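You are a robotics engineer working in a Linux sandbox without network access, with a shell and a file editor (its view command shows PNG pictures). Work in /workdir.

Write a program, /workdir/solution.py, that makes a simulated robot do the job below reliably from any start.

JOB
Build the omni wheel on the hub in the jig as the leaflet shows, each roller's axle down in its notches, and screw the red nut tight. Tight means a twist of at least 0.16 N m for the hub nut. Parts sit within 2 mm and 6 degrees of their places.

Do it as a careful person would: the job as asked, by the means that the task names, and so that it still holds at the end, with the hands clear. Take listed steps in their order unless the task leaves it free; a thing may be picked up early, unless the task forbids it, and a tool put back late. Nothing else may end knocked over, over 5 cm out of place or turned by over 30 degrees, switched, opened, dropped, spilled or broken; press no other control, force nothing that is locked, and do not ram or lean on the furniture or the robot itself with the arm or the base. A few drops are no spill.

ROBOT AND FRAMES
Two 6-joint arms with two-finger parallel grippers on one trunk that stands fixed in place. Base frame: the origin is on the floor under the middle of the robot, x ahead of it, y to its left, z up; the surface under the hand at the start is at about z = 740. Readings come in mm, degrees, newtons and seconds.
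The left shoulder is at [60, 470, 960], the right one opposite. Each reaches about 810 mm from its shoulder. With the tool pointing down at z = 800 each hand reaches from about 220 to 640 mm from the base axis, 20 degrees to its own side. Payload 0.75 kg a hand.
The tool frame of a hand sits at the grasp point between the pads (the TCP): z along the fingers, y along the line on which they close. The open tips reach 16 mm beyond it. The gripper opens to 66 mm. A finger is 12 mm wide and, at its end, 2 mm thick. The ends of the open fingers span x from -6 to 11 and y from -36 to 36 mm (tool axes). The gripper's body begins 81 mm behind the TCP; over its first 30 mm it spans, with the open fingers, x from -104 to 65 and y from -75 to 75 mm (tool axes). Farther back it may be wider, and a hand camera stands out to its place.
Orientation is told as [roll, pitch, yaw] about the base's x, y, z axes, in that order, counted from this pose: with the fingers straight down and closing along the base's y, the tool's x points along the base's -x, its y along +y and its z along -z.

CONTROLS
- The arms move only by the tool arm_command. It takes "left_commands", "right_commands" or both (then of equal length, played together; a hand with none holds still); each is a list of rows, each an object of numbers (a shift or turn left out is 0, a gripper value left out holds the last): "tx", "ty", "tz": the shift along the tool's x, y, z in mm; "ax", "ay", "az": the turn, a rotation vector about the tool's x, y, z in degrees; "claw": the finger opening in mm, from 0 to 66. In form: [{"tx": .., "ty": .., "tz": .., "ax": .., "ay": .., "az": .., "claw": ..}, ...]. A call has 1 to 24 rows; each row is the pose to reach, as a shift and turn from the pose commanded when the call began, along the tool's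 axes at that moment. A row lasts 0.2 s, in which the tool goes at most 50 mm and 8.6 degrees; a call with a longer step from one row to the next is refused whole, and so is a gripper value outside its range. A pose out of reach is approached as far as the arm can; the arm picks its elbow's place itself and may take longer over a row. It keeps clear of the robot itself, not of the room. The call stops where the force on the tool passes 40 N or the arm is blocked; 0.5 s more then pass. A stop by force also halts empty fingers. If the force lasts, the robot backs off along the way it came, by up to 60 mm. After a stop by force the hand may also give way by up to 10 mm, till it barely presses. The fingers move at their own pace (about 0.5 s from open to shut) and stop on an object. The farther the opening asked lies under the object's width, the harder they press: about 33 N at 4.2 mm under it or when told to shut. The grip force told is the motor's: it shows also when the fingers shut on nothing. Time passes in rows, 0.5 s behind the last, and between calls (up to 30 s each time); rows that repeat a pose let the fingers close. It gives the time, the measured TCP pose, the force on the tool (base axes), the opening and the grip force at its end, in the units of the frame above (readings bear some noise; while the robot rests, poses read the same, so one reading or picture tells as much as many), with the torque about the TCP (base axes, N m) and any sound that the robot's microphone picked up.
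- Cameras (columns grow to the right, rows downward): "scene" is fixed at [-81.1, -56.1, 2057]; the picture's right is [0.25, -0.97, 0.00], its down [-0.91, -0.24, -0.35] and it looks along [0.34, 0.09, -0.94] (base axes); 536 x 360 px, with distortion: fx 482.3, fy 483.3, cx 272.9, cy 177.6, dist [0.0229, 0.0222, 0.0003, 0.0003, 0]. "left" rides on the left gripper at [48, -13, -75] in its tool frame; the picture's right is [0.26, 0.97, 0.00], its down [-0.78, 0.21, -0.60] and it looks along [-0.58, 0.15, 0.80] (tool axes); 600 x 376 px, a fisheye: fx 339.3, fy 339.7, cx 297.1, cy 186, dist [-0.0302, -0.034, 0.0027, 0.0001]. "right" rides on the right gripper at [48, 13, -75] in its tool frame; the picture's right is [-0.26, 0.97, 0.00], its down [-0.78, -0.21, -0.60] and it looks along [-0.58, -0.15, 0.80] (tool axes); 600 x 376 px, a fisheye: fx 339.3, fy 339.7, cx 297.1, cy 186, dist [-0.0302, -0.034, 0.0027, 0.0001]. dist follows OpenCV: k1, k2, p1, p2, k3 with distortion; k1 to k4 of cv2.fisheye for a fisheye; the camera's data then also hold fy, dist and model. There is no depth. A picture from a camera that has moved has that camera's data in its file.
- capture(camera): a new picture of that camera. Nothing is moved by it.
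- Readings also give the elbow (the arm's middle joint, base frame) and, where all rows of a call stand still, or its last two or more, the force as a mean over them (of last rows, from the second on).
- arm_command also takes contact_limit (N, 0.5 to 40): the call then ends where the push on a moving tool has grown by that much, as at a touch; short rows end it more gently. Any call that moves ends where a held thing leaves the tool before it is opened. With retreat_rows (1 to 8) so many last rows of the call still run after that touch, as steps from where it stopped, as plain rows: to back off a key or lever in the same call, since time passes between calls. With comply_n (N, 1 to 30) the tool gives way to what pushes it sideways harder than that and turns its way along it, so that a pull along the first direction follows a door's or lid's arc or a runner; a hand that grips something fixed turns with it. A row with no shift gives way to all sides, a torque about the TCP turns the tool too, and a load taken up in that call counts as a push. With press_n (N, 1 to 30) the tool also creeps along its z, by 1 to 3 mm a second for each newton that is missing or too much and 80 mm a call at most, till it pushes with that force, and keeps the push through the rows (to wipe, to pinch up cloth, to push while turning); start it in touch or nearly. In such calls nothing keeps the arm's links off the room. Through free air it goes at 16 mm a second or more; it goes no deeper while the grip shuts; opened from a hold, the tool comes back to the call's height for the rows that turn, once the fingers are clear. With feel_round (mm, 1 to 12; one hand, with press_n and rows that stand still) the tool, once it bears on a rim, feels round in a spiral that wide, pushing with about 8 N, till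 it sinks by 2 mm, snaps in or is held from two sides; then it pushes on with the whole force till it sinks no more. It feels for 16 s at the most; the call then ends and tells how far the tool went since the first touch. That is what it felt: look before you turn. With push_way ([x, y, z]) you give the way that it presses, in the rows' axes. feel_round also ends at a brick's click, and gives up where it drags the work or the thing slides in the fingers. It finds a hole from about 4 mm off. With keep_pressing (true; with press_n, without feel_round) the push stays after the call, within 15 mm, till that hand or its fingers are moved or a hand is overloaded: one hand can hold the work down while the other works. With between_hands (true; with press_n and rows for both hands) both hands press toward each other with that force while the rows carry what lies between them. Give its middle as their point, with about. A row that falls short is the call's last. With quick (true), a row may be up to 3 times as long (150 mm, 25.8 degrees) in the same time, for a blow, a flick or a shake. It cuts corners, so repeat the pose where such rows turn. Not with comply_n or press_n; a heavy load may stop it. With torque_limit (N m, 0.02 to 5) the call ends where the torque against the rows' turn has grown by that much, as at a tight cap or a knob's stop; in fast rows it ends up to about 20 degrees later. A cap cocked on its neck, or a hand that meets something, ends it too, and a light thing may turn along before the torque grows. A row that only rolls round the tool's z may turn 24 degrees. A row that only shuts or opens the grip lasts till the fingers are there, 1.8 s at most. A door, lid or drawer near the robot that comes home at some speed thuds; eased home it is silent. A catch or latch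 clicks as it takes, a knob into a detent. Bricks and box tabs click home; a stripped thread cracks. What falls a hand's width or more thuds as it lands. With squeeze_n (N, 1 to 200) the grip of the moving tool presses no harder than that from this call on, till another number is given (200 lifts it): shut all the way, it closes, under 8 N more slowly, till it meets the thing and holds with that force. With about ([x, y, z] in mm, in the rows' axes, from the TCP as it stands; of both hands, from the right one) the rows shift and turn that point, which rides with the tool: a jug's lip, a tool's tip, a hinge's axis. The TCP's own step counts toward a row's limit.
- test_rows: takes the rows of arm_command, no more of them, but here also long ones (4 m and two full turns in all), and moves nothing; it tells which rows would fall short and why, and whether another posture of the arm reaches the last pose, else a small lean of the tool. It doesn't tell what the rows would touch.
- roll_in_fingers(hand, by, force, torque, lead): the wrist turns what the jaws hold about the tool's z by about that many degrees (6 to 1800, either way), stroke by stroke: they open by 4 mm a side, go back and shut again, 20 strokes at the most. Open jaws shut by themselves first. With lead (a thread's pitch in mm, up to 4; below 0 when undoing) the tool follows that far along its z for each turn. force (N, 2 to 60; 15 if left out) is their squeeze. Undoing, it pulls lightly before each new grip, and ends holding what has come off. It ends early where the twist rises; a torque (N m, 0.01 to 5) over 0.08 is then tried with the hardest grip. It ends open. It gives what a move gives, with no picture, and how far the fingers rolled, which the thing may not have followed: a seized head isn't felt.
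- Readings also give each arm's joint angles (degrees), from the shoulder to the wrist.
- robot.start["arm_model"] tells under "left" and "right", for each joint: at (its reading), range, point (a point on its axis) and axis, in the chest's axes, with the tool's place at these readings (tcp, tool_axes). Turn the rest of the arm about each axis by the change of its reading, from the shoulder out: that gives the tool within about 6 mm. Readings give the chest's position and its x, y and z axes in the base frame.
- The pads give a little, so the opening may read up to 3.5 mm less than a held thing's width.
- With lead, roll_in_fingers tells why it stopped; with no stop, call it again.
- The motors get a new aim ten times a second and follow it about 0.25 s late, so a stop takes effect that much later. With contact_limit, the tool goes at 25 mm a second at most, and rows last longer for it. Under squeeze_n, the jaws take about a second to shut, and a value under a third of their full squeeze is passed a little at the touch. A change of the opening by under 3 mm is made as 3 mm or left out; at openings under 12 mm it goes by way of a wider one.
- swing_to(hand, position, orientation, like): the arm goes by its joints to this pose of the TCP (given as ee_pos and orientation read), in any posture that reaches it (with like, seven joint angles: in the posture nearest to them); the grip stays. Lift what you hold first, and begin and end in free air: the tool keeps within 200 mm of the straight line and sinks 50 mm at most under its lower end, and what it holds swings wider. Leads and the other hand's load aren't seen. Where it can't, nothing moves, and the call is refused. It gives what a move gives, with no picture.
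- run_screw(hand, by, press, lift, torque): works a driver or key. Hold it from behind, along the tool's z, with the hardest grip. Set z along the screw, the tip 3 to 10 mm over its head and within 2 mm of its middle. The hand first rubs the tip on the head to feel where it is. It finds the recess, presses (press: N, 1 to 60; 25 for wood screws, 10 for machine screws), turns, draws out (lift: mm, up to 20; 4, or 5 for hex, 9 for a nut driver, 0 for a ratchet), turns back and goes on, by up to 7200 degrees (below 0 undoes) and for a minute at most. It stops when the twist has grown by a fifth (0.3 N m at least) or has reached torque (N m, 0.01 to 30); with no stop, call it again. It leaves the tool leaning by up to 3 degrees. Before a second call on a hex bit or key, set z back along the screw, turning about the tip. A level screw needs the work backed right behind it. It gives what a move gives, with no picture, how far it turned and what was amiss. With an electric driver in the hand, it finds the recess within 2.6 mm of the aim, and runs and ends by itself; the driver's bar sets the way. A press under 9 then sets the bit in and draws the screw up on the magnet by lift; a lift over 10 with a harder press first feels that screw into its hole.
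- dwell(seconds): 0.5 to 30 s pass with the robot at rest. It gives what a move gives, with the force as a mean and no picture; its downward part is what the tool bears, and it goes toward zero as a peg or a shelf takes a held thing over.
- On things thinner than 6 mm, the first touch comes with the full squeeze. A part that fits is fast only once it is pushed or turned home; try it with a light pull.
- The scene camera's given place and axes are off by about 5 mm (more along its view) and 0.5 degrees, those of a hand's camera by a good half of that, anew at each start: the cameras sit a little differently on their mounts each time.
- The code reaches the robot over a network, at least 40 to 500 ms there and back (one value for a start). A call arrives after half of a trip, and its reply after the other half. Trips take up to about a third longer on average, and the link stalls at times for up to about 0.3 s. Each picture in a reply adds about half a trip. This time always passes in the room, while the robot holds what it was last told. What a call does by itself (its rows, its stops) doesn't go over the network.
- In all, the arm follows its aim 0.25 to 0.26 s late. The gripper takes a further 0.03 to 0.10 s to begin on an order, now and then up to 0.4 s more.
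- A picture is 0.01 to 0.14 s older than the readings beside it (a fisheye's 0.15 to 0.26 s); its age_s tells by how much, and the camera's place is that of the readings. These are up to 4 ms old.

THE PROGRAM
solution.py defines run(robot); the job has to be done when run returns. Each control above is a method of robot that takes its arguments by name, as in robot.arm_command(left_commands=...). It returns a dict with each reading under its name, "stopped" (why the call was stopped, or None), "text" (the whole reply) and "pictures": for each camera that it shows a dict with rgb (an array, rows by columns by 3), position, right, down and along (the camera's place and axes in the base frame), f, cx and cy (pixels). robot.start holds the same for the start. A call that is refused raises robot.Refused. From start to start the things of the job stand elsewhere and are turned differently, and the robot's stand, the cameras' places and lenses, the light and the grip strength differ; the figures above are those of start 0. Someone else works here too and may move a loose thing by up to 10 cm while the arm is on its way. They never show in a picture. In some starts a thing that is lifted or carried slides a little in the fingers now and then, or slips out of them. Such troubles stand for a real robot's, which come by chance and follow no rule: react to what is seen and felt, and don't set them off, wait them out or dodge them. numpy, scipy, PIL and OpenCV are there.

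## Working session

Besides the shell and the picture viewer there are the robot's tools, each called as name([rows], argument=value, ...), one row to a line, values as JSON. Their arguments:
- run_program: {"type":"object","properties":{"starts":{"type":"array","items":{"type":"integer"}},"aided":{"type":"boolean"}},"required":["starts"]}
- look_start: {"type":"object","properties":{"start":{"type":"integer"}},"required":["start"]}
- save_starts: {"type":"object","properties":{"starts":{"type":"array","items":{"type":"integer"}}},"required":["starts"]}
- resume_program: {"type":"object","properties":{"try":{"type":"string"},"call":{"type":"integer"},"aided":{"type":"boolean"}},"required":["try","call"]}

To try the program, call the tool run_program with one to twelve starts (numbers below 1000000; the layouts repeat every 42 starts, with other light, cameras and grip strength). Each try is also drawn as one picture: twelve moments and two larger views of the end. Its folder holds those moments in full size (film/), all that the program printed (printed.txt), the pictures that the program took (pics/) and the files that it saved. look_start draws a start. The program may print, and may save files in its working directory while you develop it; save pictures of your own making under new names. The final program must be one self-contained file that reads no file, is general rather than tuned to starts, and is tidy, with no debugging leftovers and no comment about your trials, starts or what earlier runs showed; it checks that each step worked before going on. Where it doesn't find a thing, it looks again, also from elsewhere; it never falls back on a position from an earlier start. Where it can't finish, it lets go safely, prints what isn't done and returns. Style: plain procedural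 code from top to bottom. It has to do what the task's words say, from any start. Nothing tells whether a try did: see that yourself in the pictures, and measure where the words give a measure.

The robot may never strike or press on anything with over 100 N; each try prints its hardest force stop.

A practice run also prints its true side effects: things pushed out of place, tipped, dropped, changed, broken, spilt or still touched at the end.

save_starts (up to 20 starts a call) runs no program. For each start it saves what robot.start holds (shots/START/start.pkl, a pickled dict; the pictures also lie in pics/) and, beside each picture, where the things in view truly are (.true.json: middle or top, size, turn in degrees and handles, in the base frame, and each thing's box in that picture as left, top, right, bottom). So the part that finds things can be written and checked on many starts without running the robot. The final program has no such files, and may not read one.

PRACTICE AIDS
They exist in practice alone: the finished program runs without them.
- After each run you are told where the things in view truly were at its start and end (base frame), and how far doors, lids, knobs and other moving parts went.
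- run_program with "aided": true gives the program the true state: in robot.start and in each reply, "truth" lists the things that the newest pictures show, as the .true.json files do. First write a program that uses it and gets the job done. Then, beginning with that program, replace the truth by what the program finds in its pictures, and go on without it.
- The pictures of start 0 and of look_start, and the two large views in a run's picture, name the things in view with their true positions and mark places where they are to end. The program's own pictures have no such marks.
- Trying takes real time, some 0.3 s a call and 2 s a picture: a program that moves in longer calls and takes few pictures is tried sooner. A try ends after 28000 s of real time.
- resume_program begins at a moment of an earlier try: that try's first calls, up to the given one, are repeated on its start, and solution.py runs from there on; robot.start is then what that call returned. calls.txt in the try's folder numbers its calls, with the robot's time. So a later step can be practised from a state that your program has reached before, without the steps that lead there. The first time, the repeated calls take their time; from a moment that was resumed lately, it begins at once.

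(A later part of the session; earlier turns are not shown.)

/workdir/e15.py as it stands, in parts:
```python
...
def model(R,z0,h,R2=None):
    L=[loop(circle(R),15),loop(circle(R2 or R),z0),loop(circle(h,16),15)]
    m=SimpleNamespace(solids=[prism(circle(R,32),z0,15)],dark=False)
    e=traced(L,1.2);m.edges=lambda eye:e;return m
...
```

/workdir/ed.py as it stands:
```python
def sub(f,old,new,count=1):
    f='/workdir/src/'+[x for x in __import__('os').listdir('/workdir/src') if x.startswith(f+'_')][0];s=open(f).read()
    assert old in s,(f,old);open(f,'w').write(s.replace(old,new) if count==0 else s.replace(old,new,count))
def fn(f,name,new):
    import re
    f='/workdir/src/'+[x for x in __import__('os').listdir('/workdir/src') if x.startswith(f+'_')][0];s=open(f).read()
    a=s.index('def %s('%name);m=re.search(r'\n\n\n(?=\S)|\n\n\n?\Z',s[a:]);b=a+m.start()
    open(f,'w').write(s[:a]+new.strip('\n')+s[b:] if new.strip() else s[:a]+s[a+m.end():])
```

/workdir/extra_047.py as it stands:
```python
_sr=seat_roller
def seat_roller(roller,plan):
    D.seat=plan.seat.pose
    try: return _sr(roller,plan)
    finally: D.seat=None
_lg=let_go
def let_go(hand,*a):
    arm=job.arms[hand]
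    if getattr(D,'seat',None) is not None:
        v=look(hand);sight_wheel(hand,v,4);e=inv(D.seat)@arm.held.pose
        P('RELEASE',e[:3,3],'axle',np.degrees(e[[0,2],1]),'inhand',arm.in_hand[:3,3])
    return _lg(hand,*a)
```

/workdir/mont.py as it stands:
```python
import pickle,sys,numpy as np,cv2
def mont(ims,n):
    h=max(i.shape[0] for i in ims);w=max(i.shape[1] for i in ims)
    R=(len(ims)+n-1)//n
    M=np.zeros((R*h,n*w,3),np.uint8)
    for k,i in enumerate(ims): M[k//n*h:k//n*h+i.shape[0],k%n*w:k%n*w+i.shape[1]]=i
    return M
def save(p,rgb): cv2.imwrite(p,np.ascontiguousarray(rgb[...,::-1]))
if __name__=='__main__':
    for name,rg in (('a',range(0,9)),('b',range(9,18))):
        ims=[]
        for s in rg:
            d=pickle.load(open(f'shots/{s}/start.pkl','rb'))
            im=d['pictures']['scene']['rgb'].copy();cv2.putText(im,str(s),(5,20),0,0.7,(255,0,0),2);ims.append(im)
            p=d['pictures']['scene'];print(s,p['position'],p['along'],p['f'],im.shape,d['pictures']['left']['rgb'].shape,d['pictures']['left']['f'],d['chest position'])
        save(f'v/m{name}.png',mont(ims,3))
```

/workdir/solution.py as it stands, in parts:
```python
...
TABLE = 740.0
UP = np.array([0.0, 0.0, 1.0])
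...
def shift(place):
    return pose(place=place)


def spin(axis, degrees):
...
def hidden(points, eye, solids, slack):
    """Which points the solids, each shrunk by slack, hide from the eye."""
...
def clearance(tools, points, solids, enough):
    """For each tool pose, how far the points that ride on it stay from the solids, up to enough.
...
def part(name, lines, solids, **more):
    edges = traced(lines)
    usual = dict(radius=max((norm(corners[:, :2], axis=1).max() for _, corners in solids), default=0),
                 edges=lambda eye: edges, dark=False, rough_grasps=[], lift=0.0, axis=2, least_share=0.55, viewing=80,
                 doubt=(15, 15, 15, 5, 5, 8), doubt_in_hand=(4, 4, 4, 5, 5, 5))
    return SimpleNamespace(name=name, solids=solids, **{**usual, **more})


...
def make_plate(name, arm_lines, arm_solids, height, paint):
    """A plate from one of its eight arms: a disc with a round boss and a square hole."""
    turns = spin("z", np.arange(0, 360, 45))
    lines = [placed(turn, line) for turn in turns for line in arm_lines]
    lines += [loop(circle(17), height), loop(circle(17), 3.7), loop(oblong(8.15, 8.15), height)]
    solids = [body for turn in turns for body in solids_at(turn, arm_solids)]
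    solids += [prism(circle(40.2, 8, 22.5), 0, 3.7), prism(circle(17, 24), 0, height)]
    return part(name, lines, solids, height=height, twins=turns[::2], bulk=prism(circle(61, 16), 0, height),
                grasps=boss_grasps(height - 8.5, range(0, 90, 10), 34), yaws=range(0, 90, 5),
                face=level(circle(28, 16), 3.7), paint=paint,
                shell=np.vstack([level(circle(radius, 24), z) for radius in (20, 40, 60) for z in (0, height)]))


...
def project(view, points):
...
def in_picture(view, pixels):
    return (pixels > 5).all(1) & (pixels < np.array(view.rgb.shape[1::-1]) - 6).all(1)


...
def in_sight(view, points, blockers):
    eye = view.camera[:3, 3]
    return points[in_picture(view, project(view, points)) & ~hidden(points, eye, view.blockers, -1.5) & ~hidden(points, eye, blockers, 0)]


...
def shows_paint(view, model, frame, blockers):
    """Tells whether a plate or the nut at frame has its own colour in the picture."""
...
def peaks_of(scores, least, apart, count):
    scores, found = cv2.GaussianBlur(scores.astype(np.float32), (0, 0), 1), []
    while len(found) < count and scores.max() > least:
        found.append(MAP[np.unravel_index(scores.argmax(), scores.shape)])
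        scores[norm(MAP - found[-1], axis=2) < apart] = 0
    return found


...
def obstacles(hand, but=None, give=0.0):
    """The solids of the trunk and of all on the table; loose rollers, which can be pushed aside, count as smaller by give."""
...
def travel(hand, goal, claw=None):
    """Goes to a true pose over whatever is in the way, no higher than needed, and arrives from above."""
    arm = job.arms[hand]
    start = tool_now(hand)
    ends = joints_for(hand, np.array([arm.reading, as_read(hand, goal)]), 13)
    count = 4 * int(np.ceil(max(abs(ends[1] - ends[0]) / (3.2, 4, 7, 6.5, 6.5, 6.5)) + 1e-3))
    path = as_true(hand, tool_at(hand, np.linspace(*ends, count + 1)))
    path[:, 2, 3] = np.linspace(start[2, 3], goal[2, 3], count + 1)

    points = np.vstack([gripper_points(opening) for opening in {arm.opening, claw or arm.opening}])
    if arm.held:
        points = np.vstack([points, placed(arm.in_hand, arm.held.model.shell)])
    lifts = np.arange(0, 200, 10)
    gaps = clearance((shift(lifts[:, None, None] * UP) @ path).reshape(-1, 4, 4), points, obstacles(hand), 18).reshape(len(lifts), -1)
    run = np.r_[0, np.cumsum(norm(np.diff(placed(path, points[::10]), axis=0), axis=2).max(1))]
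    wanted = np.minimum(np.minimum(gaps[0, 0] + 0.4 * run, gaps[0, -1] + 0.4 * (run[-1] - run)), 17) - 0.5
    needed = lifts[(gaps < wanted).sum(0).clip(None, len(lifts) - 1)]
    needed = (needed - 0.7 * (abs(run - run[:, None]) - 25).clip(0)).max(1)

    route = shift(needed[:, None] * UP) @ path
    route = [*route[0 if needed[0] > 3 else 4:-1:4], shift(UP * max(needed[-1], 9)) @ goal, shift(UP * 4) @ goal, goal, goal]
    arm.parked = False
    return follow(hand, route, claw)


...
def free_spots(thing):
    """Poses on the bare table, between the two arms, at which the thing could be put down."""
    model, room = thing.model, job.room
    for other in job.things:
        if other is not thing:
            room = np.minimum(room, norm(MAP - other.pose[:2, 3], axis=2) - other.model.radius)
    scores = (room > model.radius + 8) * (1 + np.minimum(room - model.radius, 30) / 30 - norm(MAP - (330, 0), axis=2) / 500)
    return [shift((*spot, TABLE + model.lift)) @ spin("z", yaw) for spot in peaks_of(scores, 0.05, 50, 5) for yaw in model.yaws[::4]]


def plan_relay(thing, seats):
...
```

```bash
cd /workdir && cp extra_047.py extra.py && cat src/[a-y]_*.py > solution.py && cat > unused.py <<'EOF'
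import ast,re,collections
src=open('solution.py').read();t=ast.parse(src)
loads=collections.Counter(n.id for n in ast.walk(t) if isinstance(n,ast.Name) and isinstance(n.ctx,ast.Load))
attrs=collections.Counter(n.attr for n in ast.walk(t) if isinstance(n,ast.Attribute) and isinstance(n.ctx,ast.Load))
for n in t.body:
    if isinstance(n,(ast.FunctionDef,ast.ClassDef)) and not loads[n.name]: print('unused def',n.name)
    if isinstance(n,ast.Assign):
        for m in ast.walk(n):
            if isinstance(m,ast.Name) and isinstance(m.ctx,ast.Store) and not loads[m.id]: print('unused',m.id)
for f in ast.walk(t):
    if isinstance(f,ast.FunctionDef):
        l={n.id for n in ast.walk(f) if isinstance(n,ast.Name) and isinstance(n.ctx,ast.Load)}
        for n in ast.walk(f):
            if isinstance(n,ast.Name) and isinstance(n.ctx,ast.Store) and n.id not in l and n.id!='_': print('unused local',f.name,n.id)
        for a in f.args.args:
            if a.arg not in l: print('unused arg',f.name,a.arg)
for n in ast.walk(t):
    if isinstance(n,ast.Attribute) and isinstance(n.ctx,ast.Store) and not attrs[n.attr]: print('unused attr',n.attr)
    if isinstance(n,ast.Call) and getattr(n.func,'id','') in('SimpleNamespace','part','dict'):
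        for k in n.keywords:
            if k.arg and not attrs[k.arg]: print('unused field',k.arg)
print('long',[(i+1,len(l)) for i,l in enumerate(src.split('\n')) if len(l)>132],len(src.split('\n')))
print([l.strip() for l in src.split('\n') if '#' in l and not l.startswith('# ---')])
EOF
python3 unused.py; sed -n '/^def measure_fallen/,/^def measure_in_hand/p' solution.py
```

```text
unused field height
long [(480, 138), (818, 134), (974, 133), (1141, 134)] 1843
['job = SimpleNamespace()  # all that is known about the robot and the table during a run', "# The origin of the hub, a plate or the nut is the middle of its underside; a plate's x points", '# through a pocket. The origin of a roller is its middle, and its y is the axle.', 'SEAT = (50.0, 0.0, 11.5)  # the middle of a roller whose axle is down in the notches', '(2.5, 11.8), (5, 11.65), (7.5, 11.4), (9.85, 11.05), (10.6, 10.25)])  # (y, radius)', 'RED, YELLOW, BLUE = [0, 1], [1, 2], [2, 0]  # a strong and a weak colour channel of each paint', "TIP = 15.3  # the finger tips along the tool's z", "TIPS = np.array([3.3, 0.0, TIP])  # the point midway between them, in the tool's axes", 'TIPS_DOWN = spin("y", 180) @ shift(-TIPS)  # the tool pointing down with that point at the origin', 'FLANKS = SimpleNamespace(**{**vars(ROLLER), "edges": lambda eye: barrel_outline(eye, ends=False)})  # of a seated roller', 'if model.lift and guess[2, 3] < TABLE + FLANGE_TOP:  # the underside of a roller merges with its shadow', '# Each arm has three poses: its aim (what the motors are told), its reading, and its true pose,', "# which is the reading corrected by what the hand's camera last saw of the hub or the wheel.", 'FOLDED = (-25, 120, 0, 85, 0)  # the joints of a parked arm, from the shoulder on', 'TRUNK = [prism(oblong(300, 700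) - (112, 0), TABLE, 838)]  # the slab that carries the arms, with a margin', 'SPARES = np.array([18.0, 12.0, 6.0])  # how much wider than a part the fingers may open,', 'SPARE_COSTS = np.array([0.0, 0.7, 3.0])  # and what each choice costs', 'STROKE_STEP = 6  # degrees between the poses of a stroke that turns the nut', 'if other.model is thing.model and apart < 15:  # the neighbour was measured instead, so the two change places', 'if view and thing.model in PLATES:  # a plate may hide the wheel', 'TWIST = 0.24  # N m at which the nut counts as tight, with a good margin']
def measure_fallen(view, plate, reach):
    """Measures a plate that leans on something or hangs on the hub, but not its picture on the leaflet."""
    upright = plate.pose @ spin("z", np.arange(0, 45, 5))
    guesses = [shift(UP * tilt) @ turned(frame, (*axis, 0))
               for tilt in (12, 24, 36) for axis in circle(tilt, tilt // 2) for frame in upright]
    if covers_hub(plate):
        guesses += [job.hub.pose @ shift(UP * height) @ spin("z", yaw) for height in (40, 64) for yaw in range(0, 45, 5)]
    blockers, shifts = in_the_way(plate), grid(spread(reach, 3), spread(reach, 3), spread(16, 8))
    first = search(view, plate.model, guesses, shifts, blockers, (15, 15, 15, 12, 12, 8), tries=8).pose
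    seen = search(view, plate.model, first @ spin("z", (0, 45)), np.zeros((1, 3)), blockers, plate.model.doubt, blur=1.2)
    eye, sight = view.camera[:3, 3], (seen.pose - view.camera)[:3, 3]
    on_leaflet = hidden(eye + sight[None] * (TABLE + 12 - eye[2]) / sight[2], eye, job.fixtures, 0)[0]
    plate.measured = seen.share > 0.65 and seen.count > 100 and shows_paint(view, plate.model, seen.pose, blockers) and not on_leaflet
    if plate.measured:
        plate.pose = seen.pose


def measure(hand, view, thing, reach):
    """Measures a loose thing, and takes the arm's height from the surface that it lies on."""
    arm, known = job.arms[hand], thing.measured
    seen = find_near(view, thing, reach, (0,) if known else thing.model.yaws)
    thing.measured = seen is not None and abs(arm.offset[2] + (thing.pose - seen)[2, 3] - arm.at_wheel[1][2]) < 16
    if thing.measured:
        rise = UP * (thing.pose - seen)[2, 3]
        recalibrate(hand, view, shift(rise))
        thing.pose = shift(rise) @ seen
    elif thing.model in PLATES and not known:
        measure_fallen(view, thing, reach)
    return thing.measured


def measure_in_hand(hand, view):
```

```bash
cd /workdir && cat > p52.py <<'EOF'
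exec(open('ed.py').read())
sub('b','return part(name, lines, solids, height=height, twins=','return part(name, lines, solids, twins=')
sub('g','''    plate.measured = seen.share > 0.65 and seen.count > 100 and shows_paint(view, plate.model, seen.pose, blockers) and not on_leaflet
    if plate.measured:
        plate.pose = seen.pose
''','''    if seen.share > 0.65 and seen.count > 100 and not on_leaflet and shows_paint(view, plate.model, seen.pose, blockers):
        plate.pose, plate.measured = seen.pose, True
''')
sub('c','''    return points[in_picture(view, project(view, points)) & ~hidden(points, eye, view.blockers, -1.5) & ~hidden(points, eye, blockers, 0)]
''','''    covered = hidden(points, eye, view.blockers, -1.5) | hidden(points, eye, blockers, 0)
    return points[in_picture(view, project(view, points)) & ~covered]
''')
sub('e','''    gaps = clearance((shift(lifts[:, None, None] * UP) @ path).reshape(-1, 4, 4), points, obstacles(hand), 18).reshape(len(lifts), -1)
''','''    lifted = shift(lifts[:, None, None] * UP) @ path
    gaps = clearance(lifted.reshape(-1, 4, 4), points, obstacles(hand), 18).reshape(len(lifts), -1)
''')
sub('f','''    return [shift((*spot, TABLE + model.lift)) @ spin("z", yaw) for spot in peaks_of(scores, 0.05, 50, 5) for yaw in model.yaws[::4]]
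''','''    return [shift((*spot, TABLE + model.lift)) @ spin("z", yaw)
            for spot in peaks_of(scores, 0.05, 50, 5) for yaw in model.yaws[::4]]
''')
EOF
python3 p52.py && cat src/[a-y]_*.py > solution.py && python3 unused.py | head -5 | cut -c1-200 && python3 -c "import solution" && cp -r src src_051
```

```text
long [] 1845
['job = SimpleNamespace()  # all that is known about the robot and the table during a run', "# The origin of the hub, a plate or the nut is the middle of its underside; a plate's x points", '# through
```

run_program(starts=[1028,1029,1030,1031,1032,1033,1034,1035,1036,1037,1038,1039])

```text
start 1028: the program ran to its end; ended at 1324 s after 891 calls; force stops 0; side effects: none; picture: runs/051_start1028/film.png
truly, at the start (base frame, mm): notched plate middle [471.0, -266.0, 747.0], turned -13.0 degrees; star plate middle [361.0, -72.0, 748.0], turned -178.0 degrees; rubber roller middle [312.0, 258.0, 752.0], turned 140.0 degrees; rubber roller middle [510.0, 50.0, 752.0], turned 28.0 degrees; rubber roller middle [681.0, 190.0, 752.0], turned 164.0 degrees; rubber roller middle [574.0, -59.0, 752.0], turned -122.0 degrees; rubber roller middle [572.0, -160.0, 752.0], turned 112.0 degrees; rubber roller middle [555.0, 111.0, 761.0], turned 59.0 degrees; rubber roller middle [354.0, 141.0, 761.0], turned -154.0 degrees; rubber roller middle [553.0, 258.0, 752.0], turned 150.0 degrees; hub nut middle [488.0, -131.0, 747.0], turned -14.0 degrees; parts board middle [480.0, 155.0, 746.0], turned -90.0 degrees; wheel hub middle [490.0, -20.0, 782.0], turned -90.0 degrees; red lead middle [443.0, -465.0, 743.0]
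truly, at the end (base frame, mm): notched plate middle [490.0, -20.0, 779.0], turned 89.0 degrees; star plate middle [490.0, -20.0, 795.0], turned 179.0 degrees; rubber roller middle [492.0, 30.0, 784.0], turned 89.0 degrees; rubber roller middle [440.0, -18.0, 784.0], turned 178.0 degrees; rubber roller middle [454.0, -55.0, 784.0], turned 44.0 degrees; rubber roller middle [524.0, -57.0, 784.0], turned -46.0 degrees; rubber roller middle [489.0, -70.0, 784.0], turned 88.0 degrees; rubber roller middle [539.0, -22.0, 784.0], turned -1.0 degrees; rubber roller middle [525.0, 15.0, 784.0], turned -136.0 degrees; rubber roller middle [456.0, 16.0, 784.0], turned -47.0 degrees; hub nut middle [490.0, -20.0, 812.0], turned 59.0 degrees; black lead middle [439.0, -570.0, 743.0]; red lead middle [443.0, -465.0, 743.0]; black plug middle [537.0, -594.0, 746.0], turned -90.0 degrees; black plug middle [537.0, -546.0, 746.0], turned -90.0 degrees
The wheel is built and its nut is tight.

start 1029: the program ran to its end; ended at 916 s after 676 calls; force stops 0; side effects: none; picture: runs/051_start1029/film.png
truly, at the start (base frame, mm): notched plate middle [340.0, -233.0, 747.0], turned -52.0 degrees; star plate middle [526.0, -231.0, 748.0], turned -89.0 degrees; rubber roller middle [414.0, 112.0, 752.0], turned -86.0 degrees; rubber roller middle [579.0, 223.0, 752.0], turned -92.0 degrees; rubber roller middle [574.0, 113.0, 752.0], turned -124.0 degrees; rubber roller middle [254.0, 201.0, 752.0], turned -171.0 degrees; rubber roller middle [321.0, 331.0, 752.0], turned -84.0 degrees; rubber roller middle [531.0, -28.0, 752.0], turned -79.0 degrees; rubber roller middle [452.0, 300.0, 752.0], turned -70.0 degrees; rubber roller middle [511.0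, 108.0, 752.0], turned 164.0 degrees; hub nut middle [315.0, 41.0, 747.0], turned 20.0 degrees; wheel hub middle [440.0, 30.0, 782.0], turned -90.0 degrees; parts board middle [418.0, 216.0, 746.0], turned -91.0 degrees; leaflet middle [745.0, 16.0, 873.0], turned -81.0 degrees
truly, at the end (base frame, mm): notched plate middle [440.0, 30.0, 779.0], turned -88.0 degrees; star plate middle [440.0, 30.0, 795.0], turned -88.0 degrees; rubber roller middle [439.0, 80.0, 784.0], turned -88.0 degrees; rubber roller middle [490.0, 31.0, 784.0], turned -178.0 degrees; rubber roller middle [406.0, -6.0, 784.0], turned -133.0 degrees; rubber roller middle [442.0, -19.0, 784.0], turned 92.0 degrees; rubber roller middle [390.0, 29.0, 784.0], turned -178.0 degrees; rubber roller middle [477.0, -3.0, 784.0], turned -43.0 degrees; rubber roller middle [404.0, 64.0, 784.0], turned 137.0 degrees; rubber roller middle [474.0, 67.0, 784.0], turned -133.0 degrees; hub nut middle [440.0, 30.0, 812.0], turned 115.0 degrees; black lead middle [389.0, -520.0, 743.0]; red lead middle [393.0, -415.0, 743.0]; black plug middle [487.0, -544.0, 746.0], turned -90.0 degrees; black plug middle [487.0, -496.0, 746.0], turned -90.0 degrees; red plug middle [487.0, -439.0, 746.0], turned -90.0 degrees
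The wheel is built and its nut is tight.

start 1030: the program ran to its end; ended at 1237 s after 896 calls; force stops 0; side effects: none; picture: runs/051_start1030/film.png
truly, at the start (base frame, mm): notched plate middle [378.0, -258.0, 747.0], turned -130.0 degrees; star plate middle [560.0, -224.0, 748.0], turned -70.0 degrees; rubber roller middle [310.0, 185.0, 752.0], turned 34.0 degrees; rubber roller middle [617.0, 208.0, 752.0], turned -33.0 degrees; rubber roller middle [586.0, -23.0, 752.0], turned 120.0 degrees; rubber roller middle [429.0, 4.0, 752.0], turned 105.0 degrees; rubber roller middle [389.0, -43.0, 752.0], turned 81.0 degrees; rubber roller middle [630.0, -113.0, 752.0], turned 68.0 degrees; rubber roller middle [602.0, 94.0, 761.0], turned 94.0 degrees; rubber roller middle [328.0, -87.0, 752.0], turned 123.0 degrees; hub nut middle [317.0, -25.0, 747.0], turned -25.0 degrees; parts board middle [480.0, 105.0, 746.0], turned -90.0 degrees; wheel hub middle [490.0, -70.0, 782.0], turned -90.0 degrees
truly, at the end (base frame, mm): notched plate middle [490.0, -70.0, 779.0], turned -178.0 degrees; star plate middle [490.0, -70.0, 795.0], turned -88.0 degrees; rubber roller middle [523.0, -33.0, 784.0], turned 48.0 degrees; rubber roller middle [487.0, -20.0, 784.0], turned -88.0 degrees; rubber roller middle [456.0, -106.0, 784.0], turned 47.0 degrees; rubber roller middle [526.0, -104.0, 784.0], turned 137.0 degrees; rubber roller middle [491.0, -120.0, 784.0], turned 92.0 degrees; rubber roller middle [540.0, -69.0, 784.0], turned -178.0 degrees; rubber roller middle [440.0, -71.0, 784.0], turned 2.0 degrees; rubber roller middle [453.0, -36.0, 784.0], turned 138.0 degrees; hub nut middle [490.0, -70.0, 812.0], turned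 -47.0 degrees; black lead middle [438.0, -620.0, 743.0]; red lead middle [443.0, -515.0, 743.0]; black plug middle [537.0, -596.0, 746.0], turned -90.0 degrees; red plug middle [536.0, -539.0, 746.0], turned -90.0 degrees; black plug middle [537.0, -644.0, 746.0], turned -90.0 degrees
The wheel is built and its nut is tight.

start 1031: the program ran to its end; ended at 1170 s after 699 calls; force stops 0; side effects: none; picture: runs/051_start1031/film.png
truly, at the start (base frame, mm): notched plate middle [328.0, -248.0, 747.0], turned 162.0 degrees; star plate middle [510.0, -334.0, 748.0], turned -19.0 degrees; rubber roller middle [318.0, -116.0, 752.0], turned -55.0 degrees; rubber roller middle [339.0, -62.0, 752.0], turned -70.0 degrees; rubber roller middle [535.0, 225.0, 752.0], turned 89.0 degrees; rubber roller middle [265.0, 40.0, 752.0], turned -93.0 degrees; rubber roller middle [553.0, 0.0, 752.0], turned -154.0 degrees; rubber roller middle [392.0, 230.0, 752.0], turned 162.0 degrees; rubber roller middle [561.0, -147.0, 752.0], turned 39.0 degrees; rubber roller middle [407.0, -6.0, 752.0], turned -42.0 degrees; hub nut middle [267.0, -53.0, 747.0], turned -107.0 degrees; wheel hub middle [440.0, -70.0, 782.0], turned -90.0 degrees; parts board middle [430.0, 105.0, 746.0], turned -90.0 degrees; red plug middle [486.0, -491.0, 746.0], turned -90.0 degrees; red lead middle [393.0, -515.0, 743.0]; red plug middle [486.0, -539.0, 746.0], turned -90.0 degrees
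truly, at the end (base frame, mm): notched plate middle [440.0, -70.0, 779.0], turned 178.0 degrees; star plate middle [440.0, -70.0, 795.0], turned -1.0 degrees; rubber roller middle [489.0, -72.0, 784.0], turned -2.0 degrees; rubber roller middle [390.0, -69.0, 784.0], turned -2.0 degrees; rubber roller middle [441.0, -20.0, 784.0], turned 89.0 degrees; rubber roller middle [439.0, -120.0, 784.0], turned -92.0 degrees; rubber roller middle [403.0, -104.0, 784.0], turned -137.0 degrees; rubber roller middle [405.0, -35.0, 784.0], turned 133.0 degrees; rubber roller middle [476.0, -36.0, 784.0], turned -136.0 degrees; rubber roller middle [474.0, -107.0, 784.0], turned -47.0 degrees; hub nut middle [440.0, -70.0, 812.0], turned 4.0 degrees; black lead middle [388.0, -620.0, 743.0]; red lead middle [393.0, -515.0, 743.0]; black plug middle [487.0, -596.0, 746.0], turned -90.0 degrees; red plug middle [486.0, -539.0, 746.0], turned -90.0 degrees; black plug middle [487.0, -644.0, 746.0], turned -90.0 degrees
The wheel is built and its nut is tight.

start 1032: the program ran to its end; ended at 1255 s after 801 calls; force stops 0; side effects: none; picture: runs/051_start1032/film.png
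truly, at the start (base frame, mm): notched plate middle [341.0, -190.0, 747.0], turned -112.0 degrees; star plate middle [515.0, -181.0, 748.0], turned 136.0 degrees; rubber roller middle [560.0, 73.0, 752.0], turned -27.0 degrees; rubber roller middle [263.0, -63.0, 752.0], turned 168.0 degrees; rubber roller middle [528.0, 302.0, 752.0], turned 90.0 degrees; rubber roller middle [549.0, -60.0, 752.0], turned -64.0 degrees; rubber roller middle [324.0, 65.0, 752.0], turned 88.0 degrees; rubber roller middle [274.0, 84.0, 752.0], turned -173.0 degrees; rubber roller middle [548.0, 16.0, 752.0], turned -5.0 degrees; rubber roller middle [457.0, 103.0, 752.0], turned 27.0 degrees; hub nut middle [363.0, -47.0, 747.0], turned 88.0 degrees; parts board middle [430.0, 205.0, 746.0], turned -90.0 degrees; wheel hub middle [440.0, 30.0, 782.0], turned -90.0 degrees; red lead middle [393.0, -415.0, 743.0]; red plug middle [487.0, -391.0, 746.0], turned -90.0 degrees; leaflet middle [720.0, -41.0, 873.0], turned -93.0 degrees
truly, at the end (base frame, mm): notched plate middle [440.0, 30.0, 779.0], turned -1.0 degrees; star plate middle [440.0, 30.0, 795.0], turned 179.0 degrees; rubber roller middle [476.0, 64.0, 784.0], turned 44.0 degrees; rubber roller middle [439.0, -19.0, 784.0], turned 89.0 degrees; rubber roller middle [406.0, 66.0, 784.0], turned -46.0 degrees; rubber roller middle [475.0, -5.0, 784.0], turned -46.0 degrees; rubber roller middle [441.0, 80.0, 784.0], turned 89.0 degrees; rubber roller middle [404.0, -4.0, 784.0], turned -136.0 degrees; rubber roller middle [490.0, 29.0, 784.0], turned -1.0 degrees; rubber roller middle [390.0, 31.0, 784.0], turned -1.0 degrees; hub nut middle [440.0, 30.0, 812.0], turned 119.0 degrees; black lead middle [389.0, -520.0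, 743.0]; red lead middle [393.0, -415.0, 743.0]; black plug middle [487.0, -544.0, 746.0], turned -90.0 degrees; black plug middle [487.0, -496.0, 746.0], turned -90.0 degrees; red plug middle [487.0, -439.0, 746.0], turned -90.0 degrees
The wheel is built and its nut is tight.

start 1033: the program ran to its end; ended at 1060 s after 680 calls; force stops 0; side effects: none; picture: runs/051_start1033/film.png
truly, at the start (base frame, mm): notched plate middle [357.0, -240.0, 747.0], turned -80.0 degrees; star plate middle [510.0, -302.0, 748.0], turned 91.0 degrees; rubber roller middle [535.0, 14.0, 754.0], turned 8.0 degrees; rubber roller middle [320.0, 33.0, 761.0], turned -164.0 degrees; rubber roller middle [276.0, 229.0, 752.0], turned -84.0 degrees; rubber roller middle [473.0, 218.0, 752.0], turned 48.0 degrees; rubber roller middle [266.0, -41.0, 752.0], turned 101.0 degrees; rubber roller middle [525.0, -105.0, 752.0], turned -167.0 degrees; rubber roller middle [523.0, -44.0, 752.0], turned -31.0 degrees; rubber roller middle [509.0, -173.0, 752.0], turned 40.0 degrees; hub nut middle [327.0, -106.0, 747.0], turned -3.0 degrees; parts board middle [429.0, 89.0, 746.0], turned -88.0 degrees; wheel hub middle [440.0, -70.0, 782.0], turned -90.0 degrees
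truly, at the end (base frame, mm): notched plate middle [440.0, -70.0, 779.0], turned -92.0 degrees; star plate middle [440.0, -70.0, 795.0], turned 88.0 degrees; rubber roller middle [441.0, -21.0, 784.0], turned 88.0 degrees; rubber roller middle [490.0, -72.0, 784.0], turned 179.0 degrees; rubber roller middle [474.0, -107.0, 784.0], turned 133.0 degrees; rubber roller middle [406.0, -34.0, 784.0], turned -47.0 degrees; rubber roller middle [390.0, -69.0, 784.0], turned 178.0 degrees; rubber roller middle [439.0, -120.0, 784.0], turned -92.0 degrees; rubber roller middle [476.0, -36.0, 784.0], turned -137.0 degrees; rubber roller middle [404.0, -105.0, 784.0], turned -137.0 degrees; hub nut middle [440.0, -70.0, 812.0], turned 95.0 degrees; black lead middle [388.0, -620.0, 743.0]; red lead middle [393.0, -515.0, 743.0]; black plug middle [487.0, -596.0, 746.0], turned -90.0 degrees; red plug middle [486.0, -539.0, 746.0], turned -90.0 degrees; black plug middle [487.0, -644.0, 746.0], turned -90.0 degrees
The wheel is built and its nut is tight.

start 1034: the program ran to its end; ended at 1140 s after 791 calls; force stops 0; side effects: none; picture: runs/051_start1034/film.png
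truly, at the start (base frame, mm): notched plate middle [393.0, -334.0, 747.0], turned 146.0 degrees; star plate middle [565.0, -216.0, 748.0], turned -89.0 degrees; rubber roller middle [384.0, -43.0, 752.0], turned 33.0 degrees; rubber roller middle [551.0, -114.0, 752.0], turned -80.0 degrees; rubber roller middle [309.0, 179.0, 752.0], turned -147.0 degrees; rubber roller middle [425.0, 268.0, 752.0], turned 8.0 degrees; rubber roller middle [574.0, 286.0, 752.0], turned -49.0 degrees; rubber roller middle [385.0, 146.0, 761.0], turned -11.0 degrees; rubber roller middle [338.0, 43.0, 752.0], turned 128.0 degrees; rubber roller middle [602.0, -1.0, 752.0], turned 29.0 degrees; hub nut middle [306.0, 107.0, 747.0], turned 105.0 degrees; parts board middle [480.0, 155.0, 746.0], turned -90.0 degrees; wheel hub middle [490.0, -20.0, 782.0], turned -90.0 degrees
truly, at the end (base frame, mm): notched plate middle [490.0, -20.0, 779.0], turned 87.0 degrees; star plate middle [490.0, -20.0, 795.0], turned -92.0 degrees; rubber roller middle [453.0, -53.0, 784.0], turned 42.0 degrees; rubber roller middle [523.0, -57.0, 784.0], turned -48.0 degrees; rubber roller middle [526.0, 14.0, 784.0], turned 42.0 degrees; rubber roller middle [492.0, 30.0, 784.0], turned 87.0 degrees; rubber roller middle [457.0, 18.0, 784.0], turned 133.0 degrees; rubber roller middle [539.0, -23.0, 784.0], turned -3.0 degrees; rubber roller middle [487.0, -69.0, 784.0], turned 87.0 degrees; rubber roller middle [440.0, -17.0, 784.0], turned 178.0 degrees; hub nut middle [490.0, -20.0, 812.0], turned 111.0 degrees; black lead middle [438.0, -570.0, 743.0]; red lead middle [443.0, -465.0, 743.0]
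The wheel is built and its nut is tight.

start 1035: the program ran to its end; ended at 1561 s after 898 calls; force stops 0; side effects: none; picture: runs/051_start1035/film.png
truly, at the start (base frame, mm): notched plate middle [416.0, -123.0, 747.0], turned -32.0 degrees; star plate middle [632.0, -135.0, 748.0], turned 159.0 degrees; rubber roller middle [390.0, 312.0, 752.0], turned -100.0 degrees; rubber roller middle [567.0, 301.0, 752.0], turned 109.0 degrees; rubber roller middle [538.0, 159.0, 761.0], turned 4.0 degrees; rubber roller middle [662.0, 76.0, 752.0], turned -14.0 degrees; rubber roller middle [359.0, 160.0, 752.0], turned -18.0 degrees; rubber roller middle [727.0, 225.0, 752.0], turned 41.0 degrees; rubber roller middle [576.0, 201.0, 761.0], turned 116.0 degrees; rubber roller middle [386.0, 35.0, 752.0], turned 180.0 degrees; hub nut middle [438.0, 41.0, 747.0], turned -105.0 degrees; parts board middle [543.0, 203.0, 746.0], turned -90.0 degrees; wheel hub middle [540.0, 30.0, 782.0], turned -90.0 degrees
truly, at the end (base frame, mm): notched plate middle [540.0, 30.0, 779.0], turned -1.0 degrees; star plate middle [540.0, 30.0, 795.0], turned 179.0 degrees; rubber roller middle [541.0, 81.0, 784.0], turned -91.0 degrees; rubber roller middle [575.0, -5.0, 784.0], turned -46.0 degrees; rubber roller middle [576.0, 65.0, 784.0], turned 44.0 degrees; rubber roller middle [490.0, 31.0, 784.0], turned -1.0 degrees; rubber roller middle [504.0, -4.0, 784.0], turned 44.0 degrees; rubber roller middle [590.0, 29.0, 784.0], turned -1.0 degrees; rubber roller middle [505.0, 66.0, 784.0], turned 133.0 degrees; rubber roller middle [539.0, -19.0, 784.0], turned 89.0 degrees; hub nut middle [540.0, 30.0, 812.0], turned -34.0 degrees;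 black lead middle [488.0, -520.0, 743.0]
The wheel is built and its nut is tight.

start 1036: the program ran to its end; ended at 1452 s after 837 calls; force stops 0; side effects: none; picture: runs/051_start1036/film.png
truly, at the start (base frame, mm): notched plate middle [405.0, -195.0, 747.0], turned -90.0 degrees; star plate middle [579.0, -158.0, 748.0], turned 26.0 degrees; rubber roller middle [446.0, -95.0, 752.0], turned -27.0 degrees; rubber roller middle [328.0, -104.0, 752.0], turned -108.0 degrees; rubber roller middle [535.0, 263.0, 752.0], turned 44.0 degrees; rubber roller middle [591.0, 272.0, 752.0], turned -118.0 degrees; rubber roller middle [548.0, 122.0, 761.0], turned 144.0 degrees; rubber roller middle [399.0, 44.0, 752.0], turned 23.0 degrees; rubber roller middle [469.0, 265.0, 752.0], turned -114.0 degrees; rubber roller middle [401.0, 216.0, 761.0], turned 74.0 degrees; hub nut middle [315.0, -8.0, 747.0], turned 145.0 degrees; parts board middle [480.0, 155.0, 746.0], turned -90.0 degrees; wheel hub middle [490.0, -20.0, 782.0], turned -90.0 degrees
truly, at the end (base frame, mm): notched plate middle [490.0, -20.0, 779.0], turned -2.0 degrees; star plate middle [490.0, -20.0, 795.0], turned -2.0 degrees; rubber roller middle [524.0, -56.0, 784.0], turned -47.0 degrees; rubber roller middle [539.0, -22.0, 784.0], turned 178.0 degrees; rubber roller middle [526.0, 14.0, 784.0], turned 43.0 degrees; rubber roller middle [491.0, 30.0, 784.0], turned -93.0 degrees; rubber roller middle [453.0, -53.0, 784.0], turned -137.0 degrees; rubber roller middle [440.0, -19.0, 784.0], turned -2.0 degrees; rubber roller middle [456.0, 17.0, 784.0], turned 133.0 degrees; rubber roller middle [488.0, -70.0, 784.0], turned -92.0 degrees; hub nut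 middle [490.0, -20.0, 812.0], turned 64.0 degrees; black lead middle [439.0, -570.0, 743.0]; red lead middle [443.0, -465.0, 743.0]; black plug middle [537.0, -594.0, 746.0], turned -90.0 degrees; black plug middle [537.0, -546.0, 746.0], turned -90.0 degrees
The wheel is built and its nut is tight.

start 1037: the program ran to its end; ended at 1235 s after 738 calls; force stops 0; side effects: none; picture: runs/051_start1037/film.png
truly, at the start (base frame, mm): notched plate middle [375.0, -128.0, 747.0], turned -159.0 degrees; star plate middle [553.0, -125.0, 748.0], turned -4.0 degrees; rubber roller middle [372.0, 347.0, 752.0], turned -32.0 degrees; rubber roller middle [295.0, 183.0, 752.0], turned 6.0 degrees; rubber roller middle [450.0, 214.0, 761.0], turned -144.0 degrees; rubber roller middle [517.0, -15.0, 752.0], turned 168.0 degrees; rubber roller middle [539.0, 363.0, 752.0], turned 134.0 degrees; rubber roller middle [313.0, 310.0, 752.0], turned -134.0 degrees; rubber roller middle [618.0, 170.0, 761.0], turned 72.0 degrees; rubber roller middle [566.0, 174.0, 761.0], turned 115.0 degrees; hub nut middle [625.0, 95.0, 747.0], turned 164.0 degrees; parts board middle [510.0, 219.0, 746.0], turned -98.0 degrees; wheel hub middle [490.0, 80.0, 782.0], turned -90.0 degrees
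truly, at the end (base frame, mm): notched plate middle [490.0, 80.0, 779.0], turned 178.0 degrees; star plate middle [490.0, 80.0, 795.0], turned -2.0 degrees; rubber roller middle [440.0, 83.0, 784.0], turned 177.0 degrees; rubber roller middle [524.0, 44.0, 784.0], turned -47.0 degrees; rubber roller middle [492.0, 130.0, 784.0], turned -93.0 degrees; rubber roller middle [488.0, 31.0, 784.0], turned 88.0 degrees; rubber roller middle [456.0, 117.0, 784.0], turned 133.0 degrees; rubber roller middle [453.0, 47.0, 784.0], turned 43.0 degrees; rubber roller middle [540.0, 79.0, 784.0], turned -2.0 degrees; rubber roller middle [527.0, 114.0, 784.0], turned 43.0 degrees; hub nut middle [490.0, 80.0, 812.0], turned -115.0 degrees; black lead middle [438.0, -470.0, 743.0]; red lead middle [443.0, -365.0, 743.0]
The wheel is built and its nut is tight.

start 1038: the program ran to its end; ended at 1529 s after 1021 calls; force stops 0; side effects: none; picture: runs/051_start1038/film.png
truly, at the start (base frame, mm): notched plate middle [382.0, -282.0, 747.0], turned -105.0 degrees; star plate middle [560.0, -283.0, 748.0], turned 55.0 degrees; rubber roller middle [441.0, 97.0, 755.0], turned -1.0 degrees; rubber roller middle [308.0, 204.0, 752.0], turned -137.0 degrees; rubber roller middle [459.0, -158.0, 752.0], turned 161.0 degrees; rubber roller middle [404.0, -117.0, 752.0], turned -146.0 degrees; rubber roller middle [425.0, 72.0, 752.0], turned -9.0 degrees; rubber roller middle [630.0, 62.0, 752.0], turned 166.0 degrees; rubber roller middle [668.0, 250.0, 752.0], turned -74.0 degrees; rubber roller middle [617.0, -41.0, 752.0], turned -110.0 degrees; hub nut middle [334.0, -136.0, 747.0], turned -16.0 degrees; wheel hub middle [490.0, -20.0, 782.0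], turned -90.0 degrees; parts board middle [479.0, 177.0, 746.0], turned -89.0 degrees; red lead middle [443.0, -465.0, 743.0]; red plug middle [536.0, -441.0, 746.0], turned -90.0 degrees; red plug middle [536.0, -489.0, 746.0], turned -90.0 degrees
truly, at the end (base frame, mm): notched plate middle [490.0, -20.0, 779.0], turned -1.0 degrees; star plate middle [490.0, -20.0, 795.0], turned 89.0 degrees; rubber roller middle [524.0, -56.0, 784.0], turned 134.0 degrees; rubber roller middle [456.0, 16.0, 784.0], turned 134.0 degrees; rubber roller middle [490.0, -70.0, 784.0], turned 89.0 degrees; rubber roller middle [440.0, -20.0, 784.0], turned 0.0 degrees; rubber roller middle [539.0, -22.0, 784.0], turned -1.0 degrees; rubber roller middle [491.0, 29.0, 784.0], turned 89.0 degrees; rubber roller middle [525.0, 14.0, 784.0], turned -136.0 degrees; rubber roller middle [455.0, -55.0, 784.0], turned -136.0 degrees; hub nut middle [490.0, -20.0, 812.0], turned 100.0 degrees; black lead middle [438.0, -570.0, 743.0]; red lead middle [443.0, -465.0, 743.0]
The wheel is built and its nut is tight.

start 1039: the program ran to its end; ended at 1025 s after 690 calls; force stops 0; side effects: none; picture: runs/051_start1039/film.png
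truly, at the start (base frame, mm): notched plate middle [357.0, -169.0, 747.0], turned 85.0 degrees; star plate middle [515.0, -255.0, 748.0], turned 80.0 degrees; rubber roller middle [271.0, 255.0, 752.0], turned 36.0 degrees; rubber roller middle [309.0, 313.0, 752.0], turned 53.0 degrees; rubber roller middle [440.0, 222.0, 761.0], turned 20.0 degrees; rubber roller middle [456.0, 139.0, 761.0], turned -148.0 degrees; rubber roller middle [586.0, 185.0, 752.0], turned -131.0 degrees; rubber roller middle [369.0, 306.0, 752.0], turned -39.0 degrees; rubber roller middle [582.0, 305.0, 752.0], turned -39.0 degrees; rubber roller middle [299.0, -28.0, 752.0], turned -175.0 degrees; hub nut middle [538.0, 53.0, 747.0], turned -98.0 degrees; wheel hub middle [440.0, 30.0, 782.0], turned -90.0 degrees; parts board middle [432.0, 201.0, 746.0], turned -91.0 degrees; leaflet middle [738.0, -69.0, 873.0], turned -89.0 degrees
truly, at the end (base frame, mm): notched plate middle [440.0, 30.0, 779.0], turned 179.0 degrees; star plate middle [440.0, 30.0, 795.0], turned 180.0 degrees; rubber roller middle [476.0, 65.0, 784.0], turned 44.0 degrees; rubber roller middle [490.0, 30.0, 784.0], turned 179.0 degrees; rubber roller middle [475.0, -5.0, 784.0], turned 134.0 degrees; rubber roller middle [390.0, 31.0, 784.0], turned 179.0 degrees; rubber roller middle [404.0, -4.0, 784.0], turned -136.0 degrees; rubber roller middle [441.0, 80.0, 784.0], turned -91.0 degrees; rubber roller middle [406.0, 66.0, 784.0], turned 134.0 degrees; rubber roller middle [438.0, -19.0, 784.0], turned 89.0 degrees; hub nut middle [440.0, 30.0, 812.0], turned 18.0 degrees; black lead middle [388.0, -520.0, 743.0]; red lead middle [393.0, -415.0, 743.0]; black plug middle [487.0, -544.0, 746.0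], turned -90.0 degrees; black plug middle [487.0, -496.0, 746.0], turned -90.0 degrees; red plug middle [486.0, -439.0, 746.0], turned -90.0 degrees
The wheel is built and its nut is tight.
```

```bash
cd /workdir; ls runs/051_start1028 runs/051_start1028/film; tail -22 runs/051_start1028/calls.txt | cut -c1-220; for d in runs/051*; do echo $d $(grep -c "left the tool" $d/calls.txt) $(grep -ci "thud\|crack" $d/calls.txt) $(grep -c "torque grew" $d/calls.txt); done
```

```text
runs/051_start1028:
calls.txt
film
film.png
pics
printed.txt
solution.py

runs/051_start1028/film:
00_0s.png
01_47s.png
02_80s.png
03_131s.png
04_191s.png
05_308s.png
06_446s.png
07_646s.png
08_756s.png
09_941s.png
10_1101s.png
11_1324s.png
870 1285.0 s arm_command
871 1286.6 s arm_command
872 1291.4 s arm_command
873 1292.3 s swing_to
874 1294.2 s arm_command
875 1295.6 s arm_command
876 1300.6 s arm_command
877 1300.7 s capture
878 1301.9 s arm_command
879 1302.8 s arm_command
880 1303.6 s arm_command
881 1304.5 s arm_command
882 1305.3 s arm_command
883 1306.4 s arm_command
884 1308.6 s arm_command
885 1309.5 s swing_to
886 1311.4 s arm_command
887 1312.8 s arm_command
888 1315.4 s arm_command
889 1315.5 s capture
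890 1321.5 s arm_command
891 1323.6 s arm_command
runs/051_start1028 0 0 0
runs/051_start1029 0 0 0
runs/051_start1030 0 0 0
runs/051_start1031 0 0 0
runs/051_start1032 0 0 0
runs/051_start1033 0 0 0
runs/051_start1034 0 0 0
runs/051_start1035 0 0 0
runs/051_start1036 0 0 0
runs/051_start1037 0 0 0
runs/051_start1038 0 0 0
runs/051_start1039 0 0 0
```

View /workdir/runs/051_start1038/film.png

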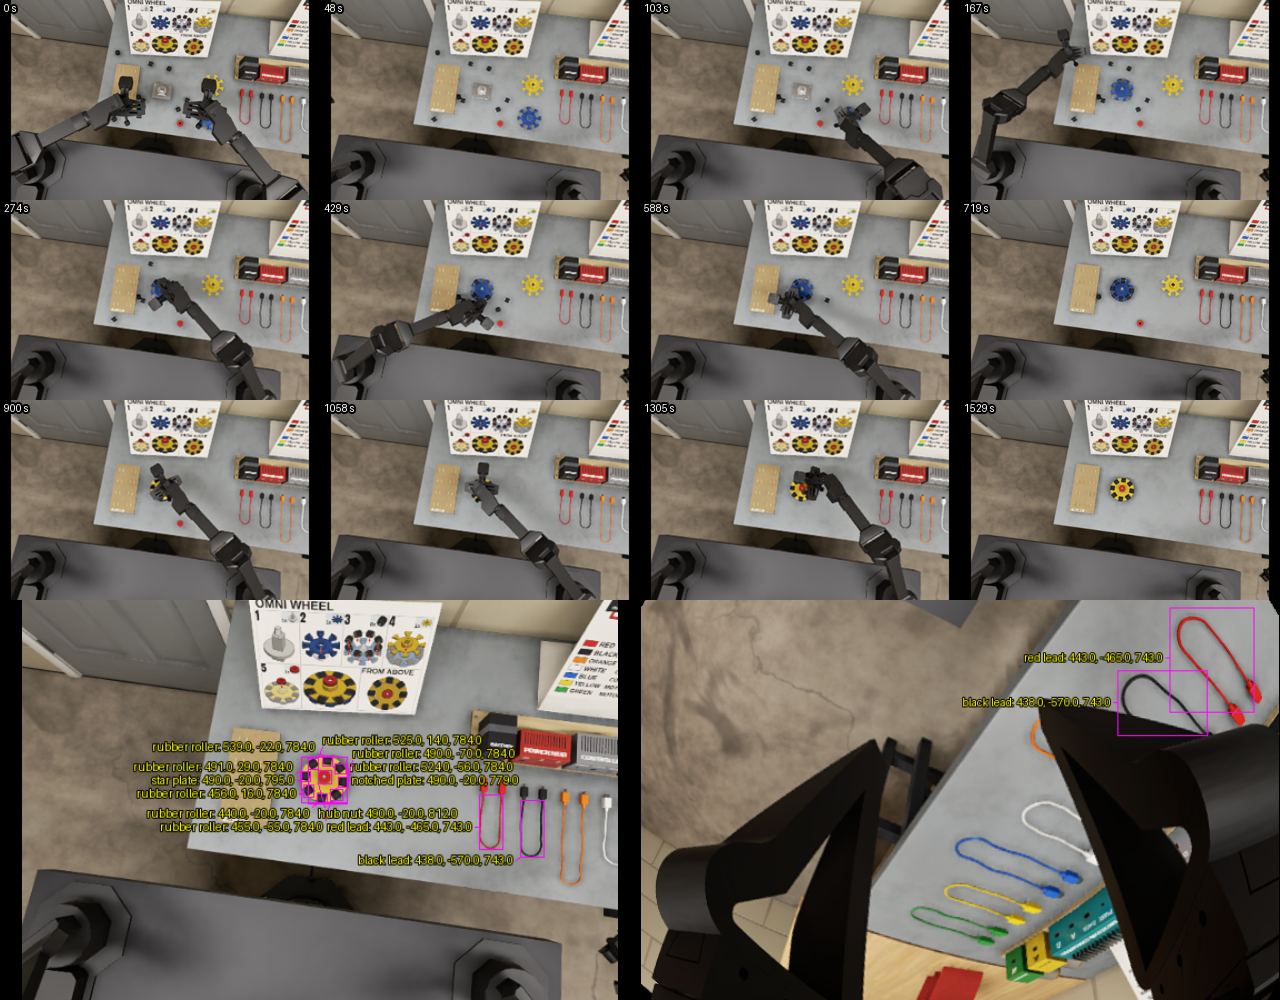

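```bash
cd /workdir && for d in runs/051*; do echo ${d#runs/} n=$(tail -1 $d/calls.txt | cut -d' ' -f1) swings: $(grep swing_to $d/calls.txt | awk '$1>6{printf "%s ",$1}') scene: $(ls $d/pics | grep -c scene.png); done; python3 - <<'EOF'
import cv2,glob,numpy as np
from mont import mont,save
ims=[]
for d in sorted(glob.glob('runs/051*')):
    p=sorted(glob.glob(d+'/pics/*.png'),key=lambda p:int(p.split('/')[-1].split('_')[0]))[-1]
    im=cv2.resize(cv2.imread(p)[...,::-1],(400,250),interpolation=cv2.INTER_AREA).copy();cv2.putText(im,d[-4:],(5,240),0,.6,(255,255,0),2);ims.append(im)
save('v/a.png',mont(ims,4))
EOF
```

```text
051_start1028 n=891 swings: 873 885 scene: 3
051_start1029 n=676 swings: 658 670 scene: 3
051_start1030 n=896 swings: 878 890 scene: 4
051_start1031 n=699 swings: 680 692 scene: 7
051_start1032 n=801 swings: 783 795 scene: 3
051_start1033 n=680 swings: 660 673 scene: 4
051_start1034 n=791 swings: 773 785 scene: 3
051_start1035 n=898 swings: 880 892 scene: 5
051_start1036 n=837 swings: 808 820 831 scene: 3
051_start1037 n=738 swings: 448 720 732 scene: 4
051_start1038 n=1021 swings: 707 1003 1015 scene: 6
051_start1039 n=690 swings: 660 673 684 scene: 3
```

View /workdir/v/a.png

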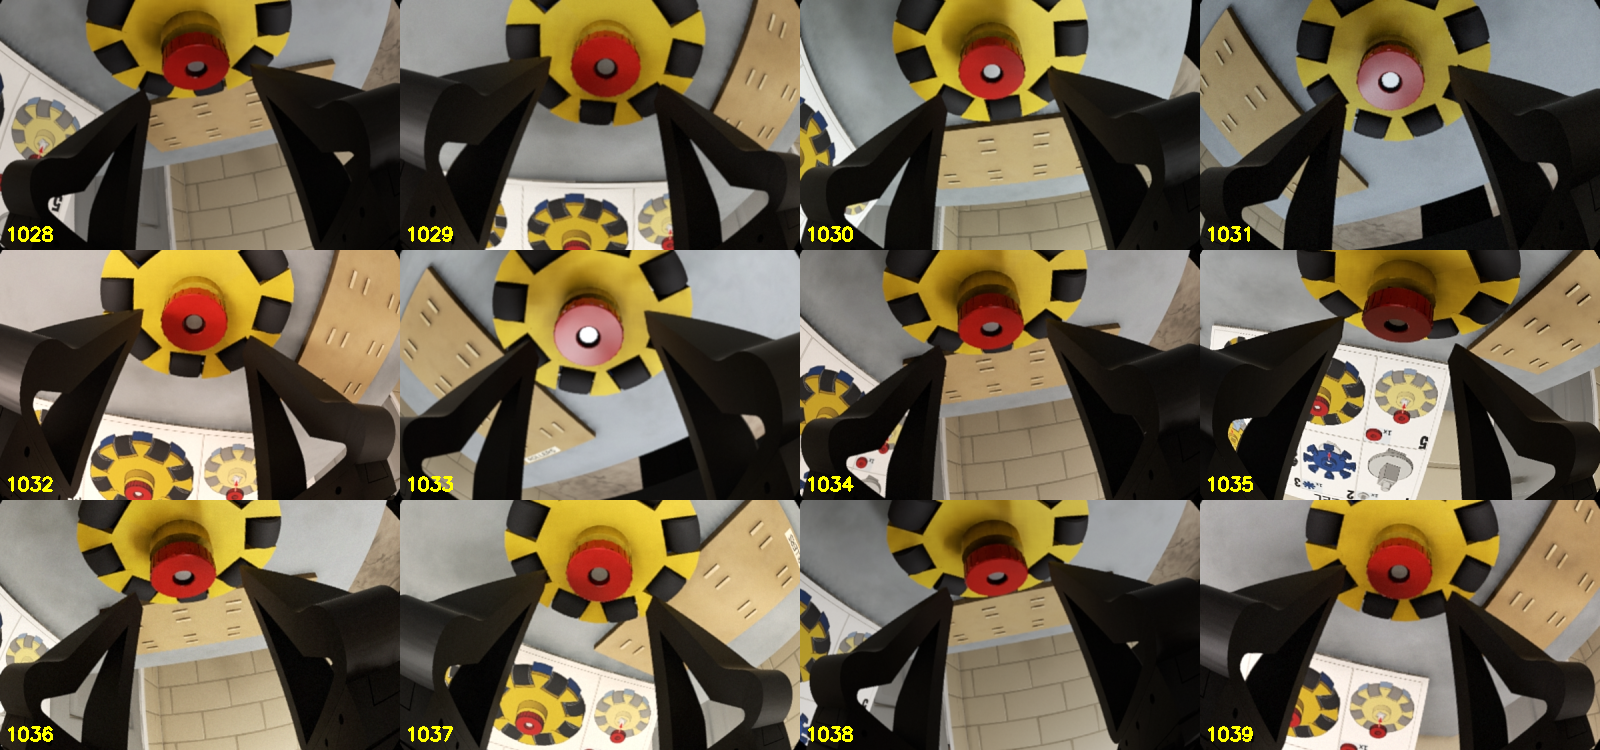

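```bash
cd /workdir && for s in 1031 1035 1037 1038; do echo $s $(ls runs/051_start$s/pics | grep scene.png | sort -n | tr '\n' ' '); done; cat > e73.py <<'EOF'
# montage of pictures round given calls of a final-build run
import sys,glob,cv2,numpy as np
from mont import mont,save
ims=[]
for spec in sys.argv[1:]:
    run,call,a,b=spec.split(':');call=int(call);d=glob.glob('runs/'+run)[0]
    caps=[int(l.split()[0]) for l in open(d+'/calls.txt') if 'capture' in l]
    pics=sorted((p for p in glob.glob(d+'/pics/*.png') if '/000_' not in p),key=lambda p:int(p.split('/')[-1].split('_')[0]))
    k=np.searchsorted(caps,call)
    for i in range(k-int(a),k+int(b)):
        im=cv2.resize(cv2.imread(pics[i])[...,::-1],(400,250),interpolation=cv2.INTER_AREA);im=((im/255.)**.7*255).astype(np.uint8)
        cv2.putText(im,'%s #%d'%(d[-4:],caps[i]),(5,240),0,.6,(255,255,0),2);ims.append(im)
save('v/a.png',mont(ims,4))
EOF
python3 e73.py 051_start1037:448:3:5 051_start1038:707:3:5
```

```text
1031 000_scene.png 008_scene.png 029_scene.png 398_scene.png 405_scene.png 419_scene.png 429_scene.png
1035 000_scene.png 008_scene.png 029_scene.png 052_scene.png 483_scene.png
1037 000_scene.png 008_scene.png 029_scene.png 509_scene.png
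1038 000_scene.png 008_scene.png 029_scene.png 557_scene.png 563_scene.png 711_scene.png
```

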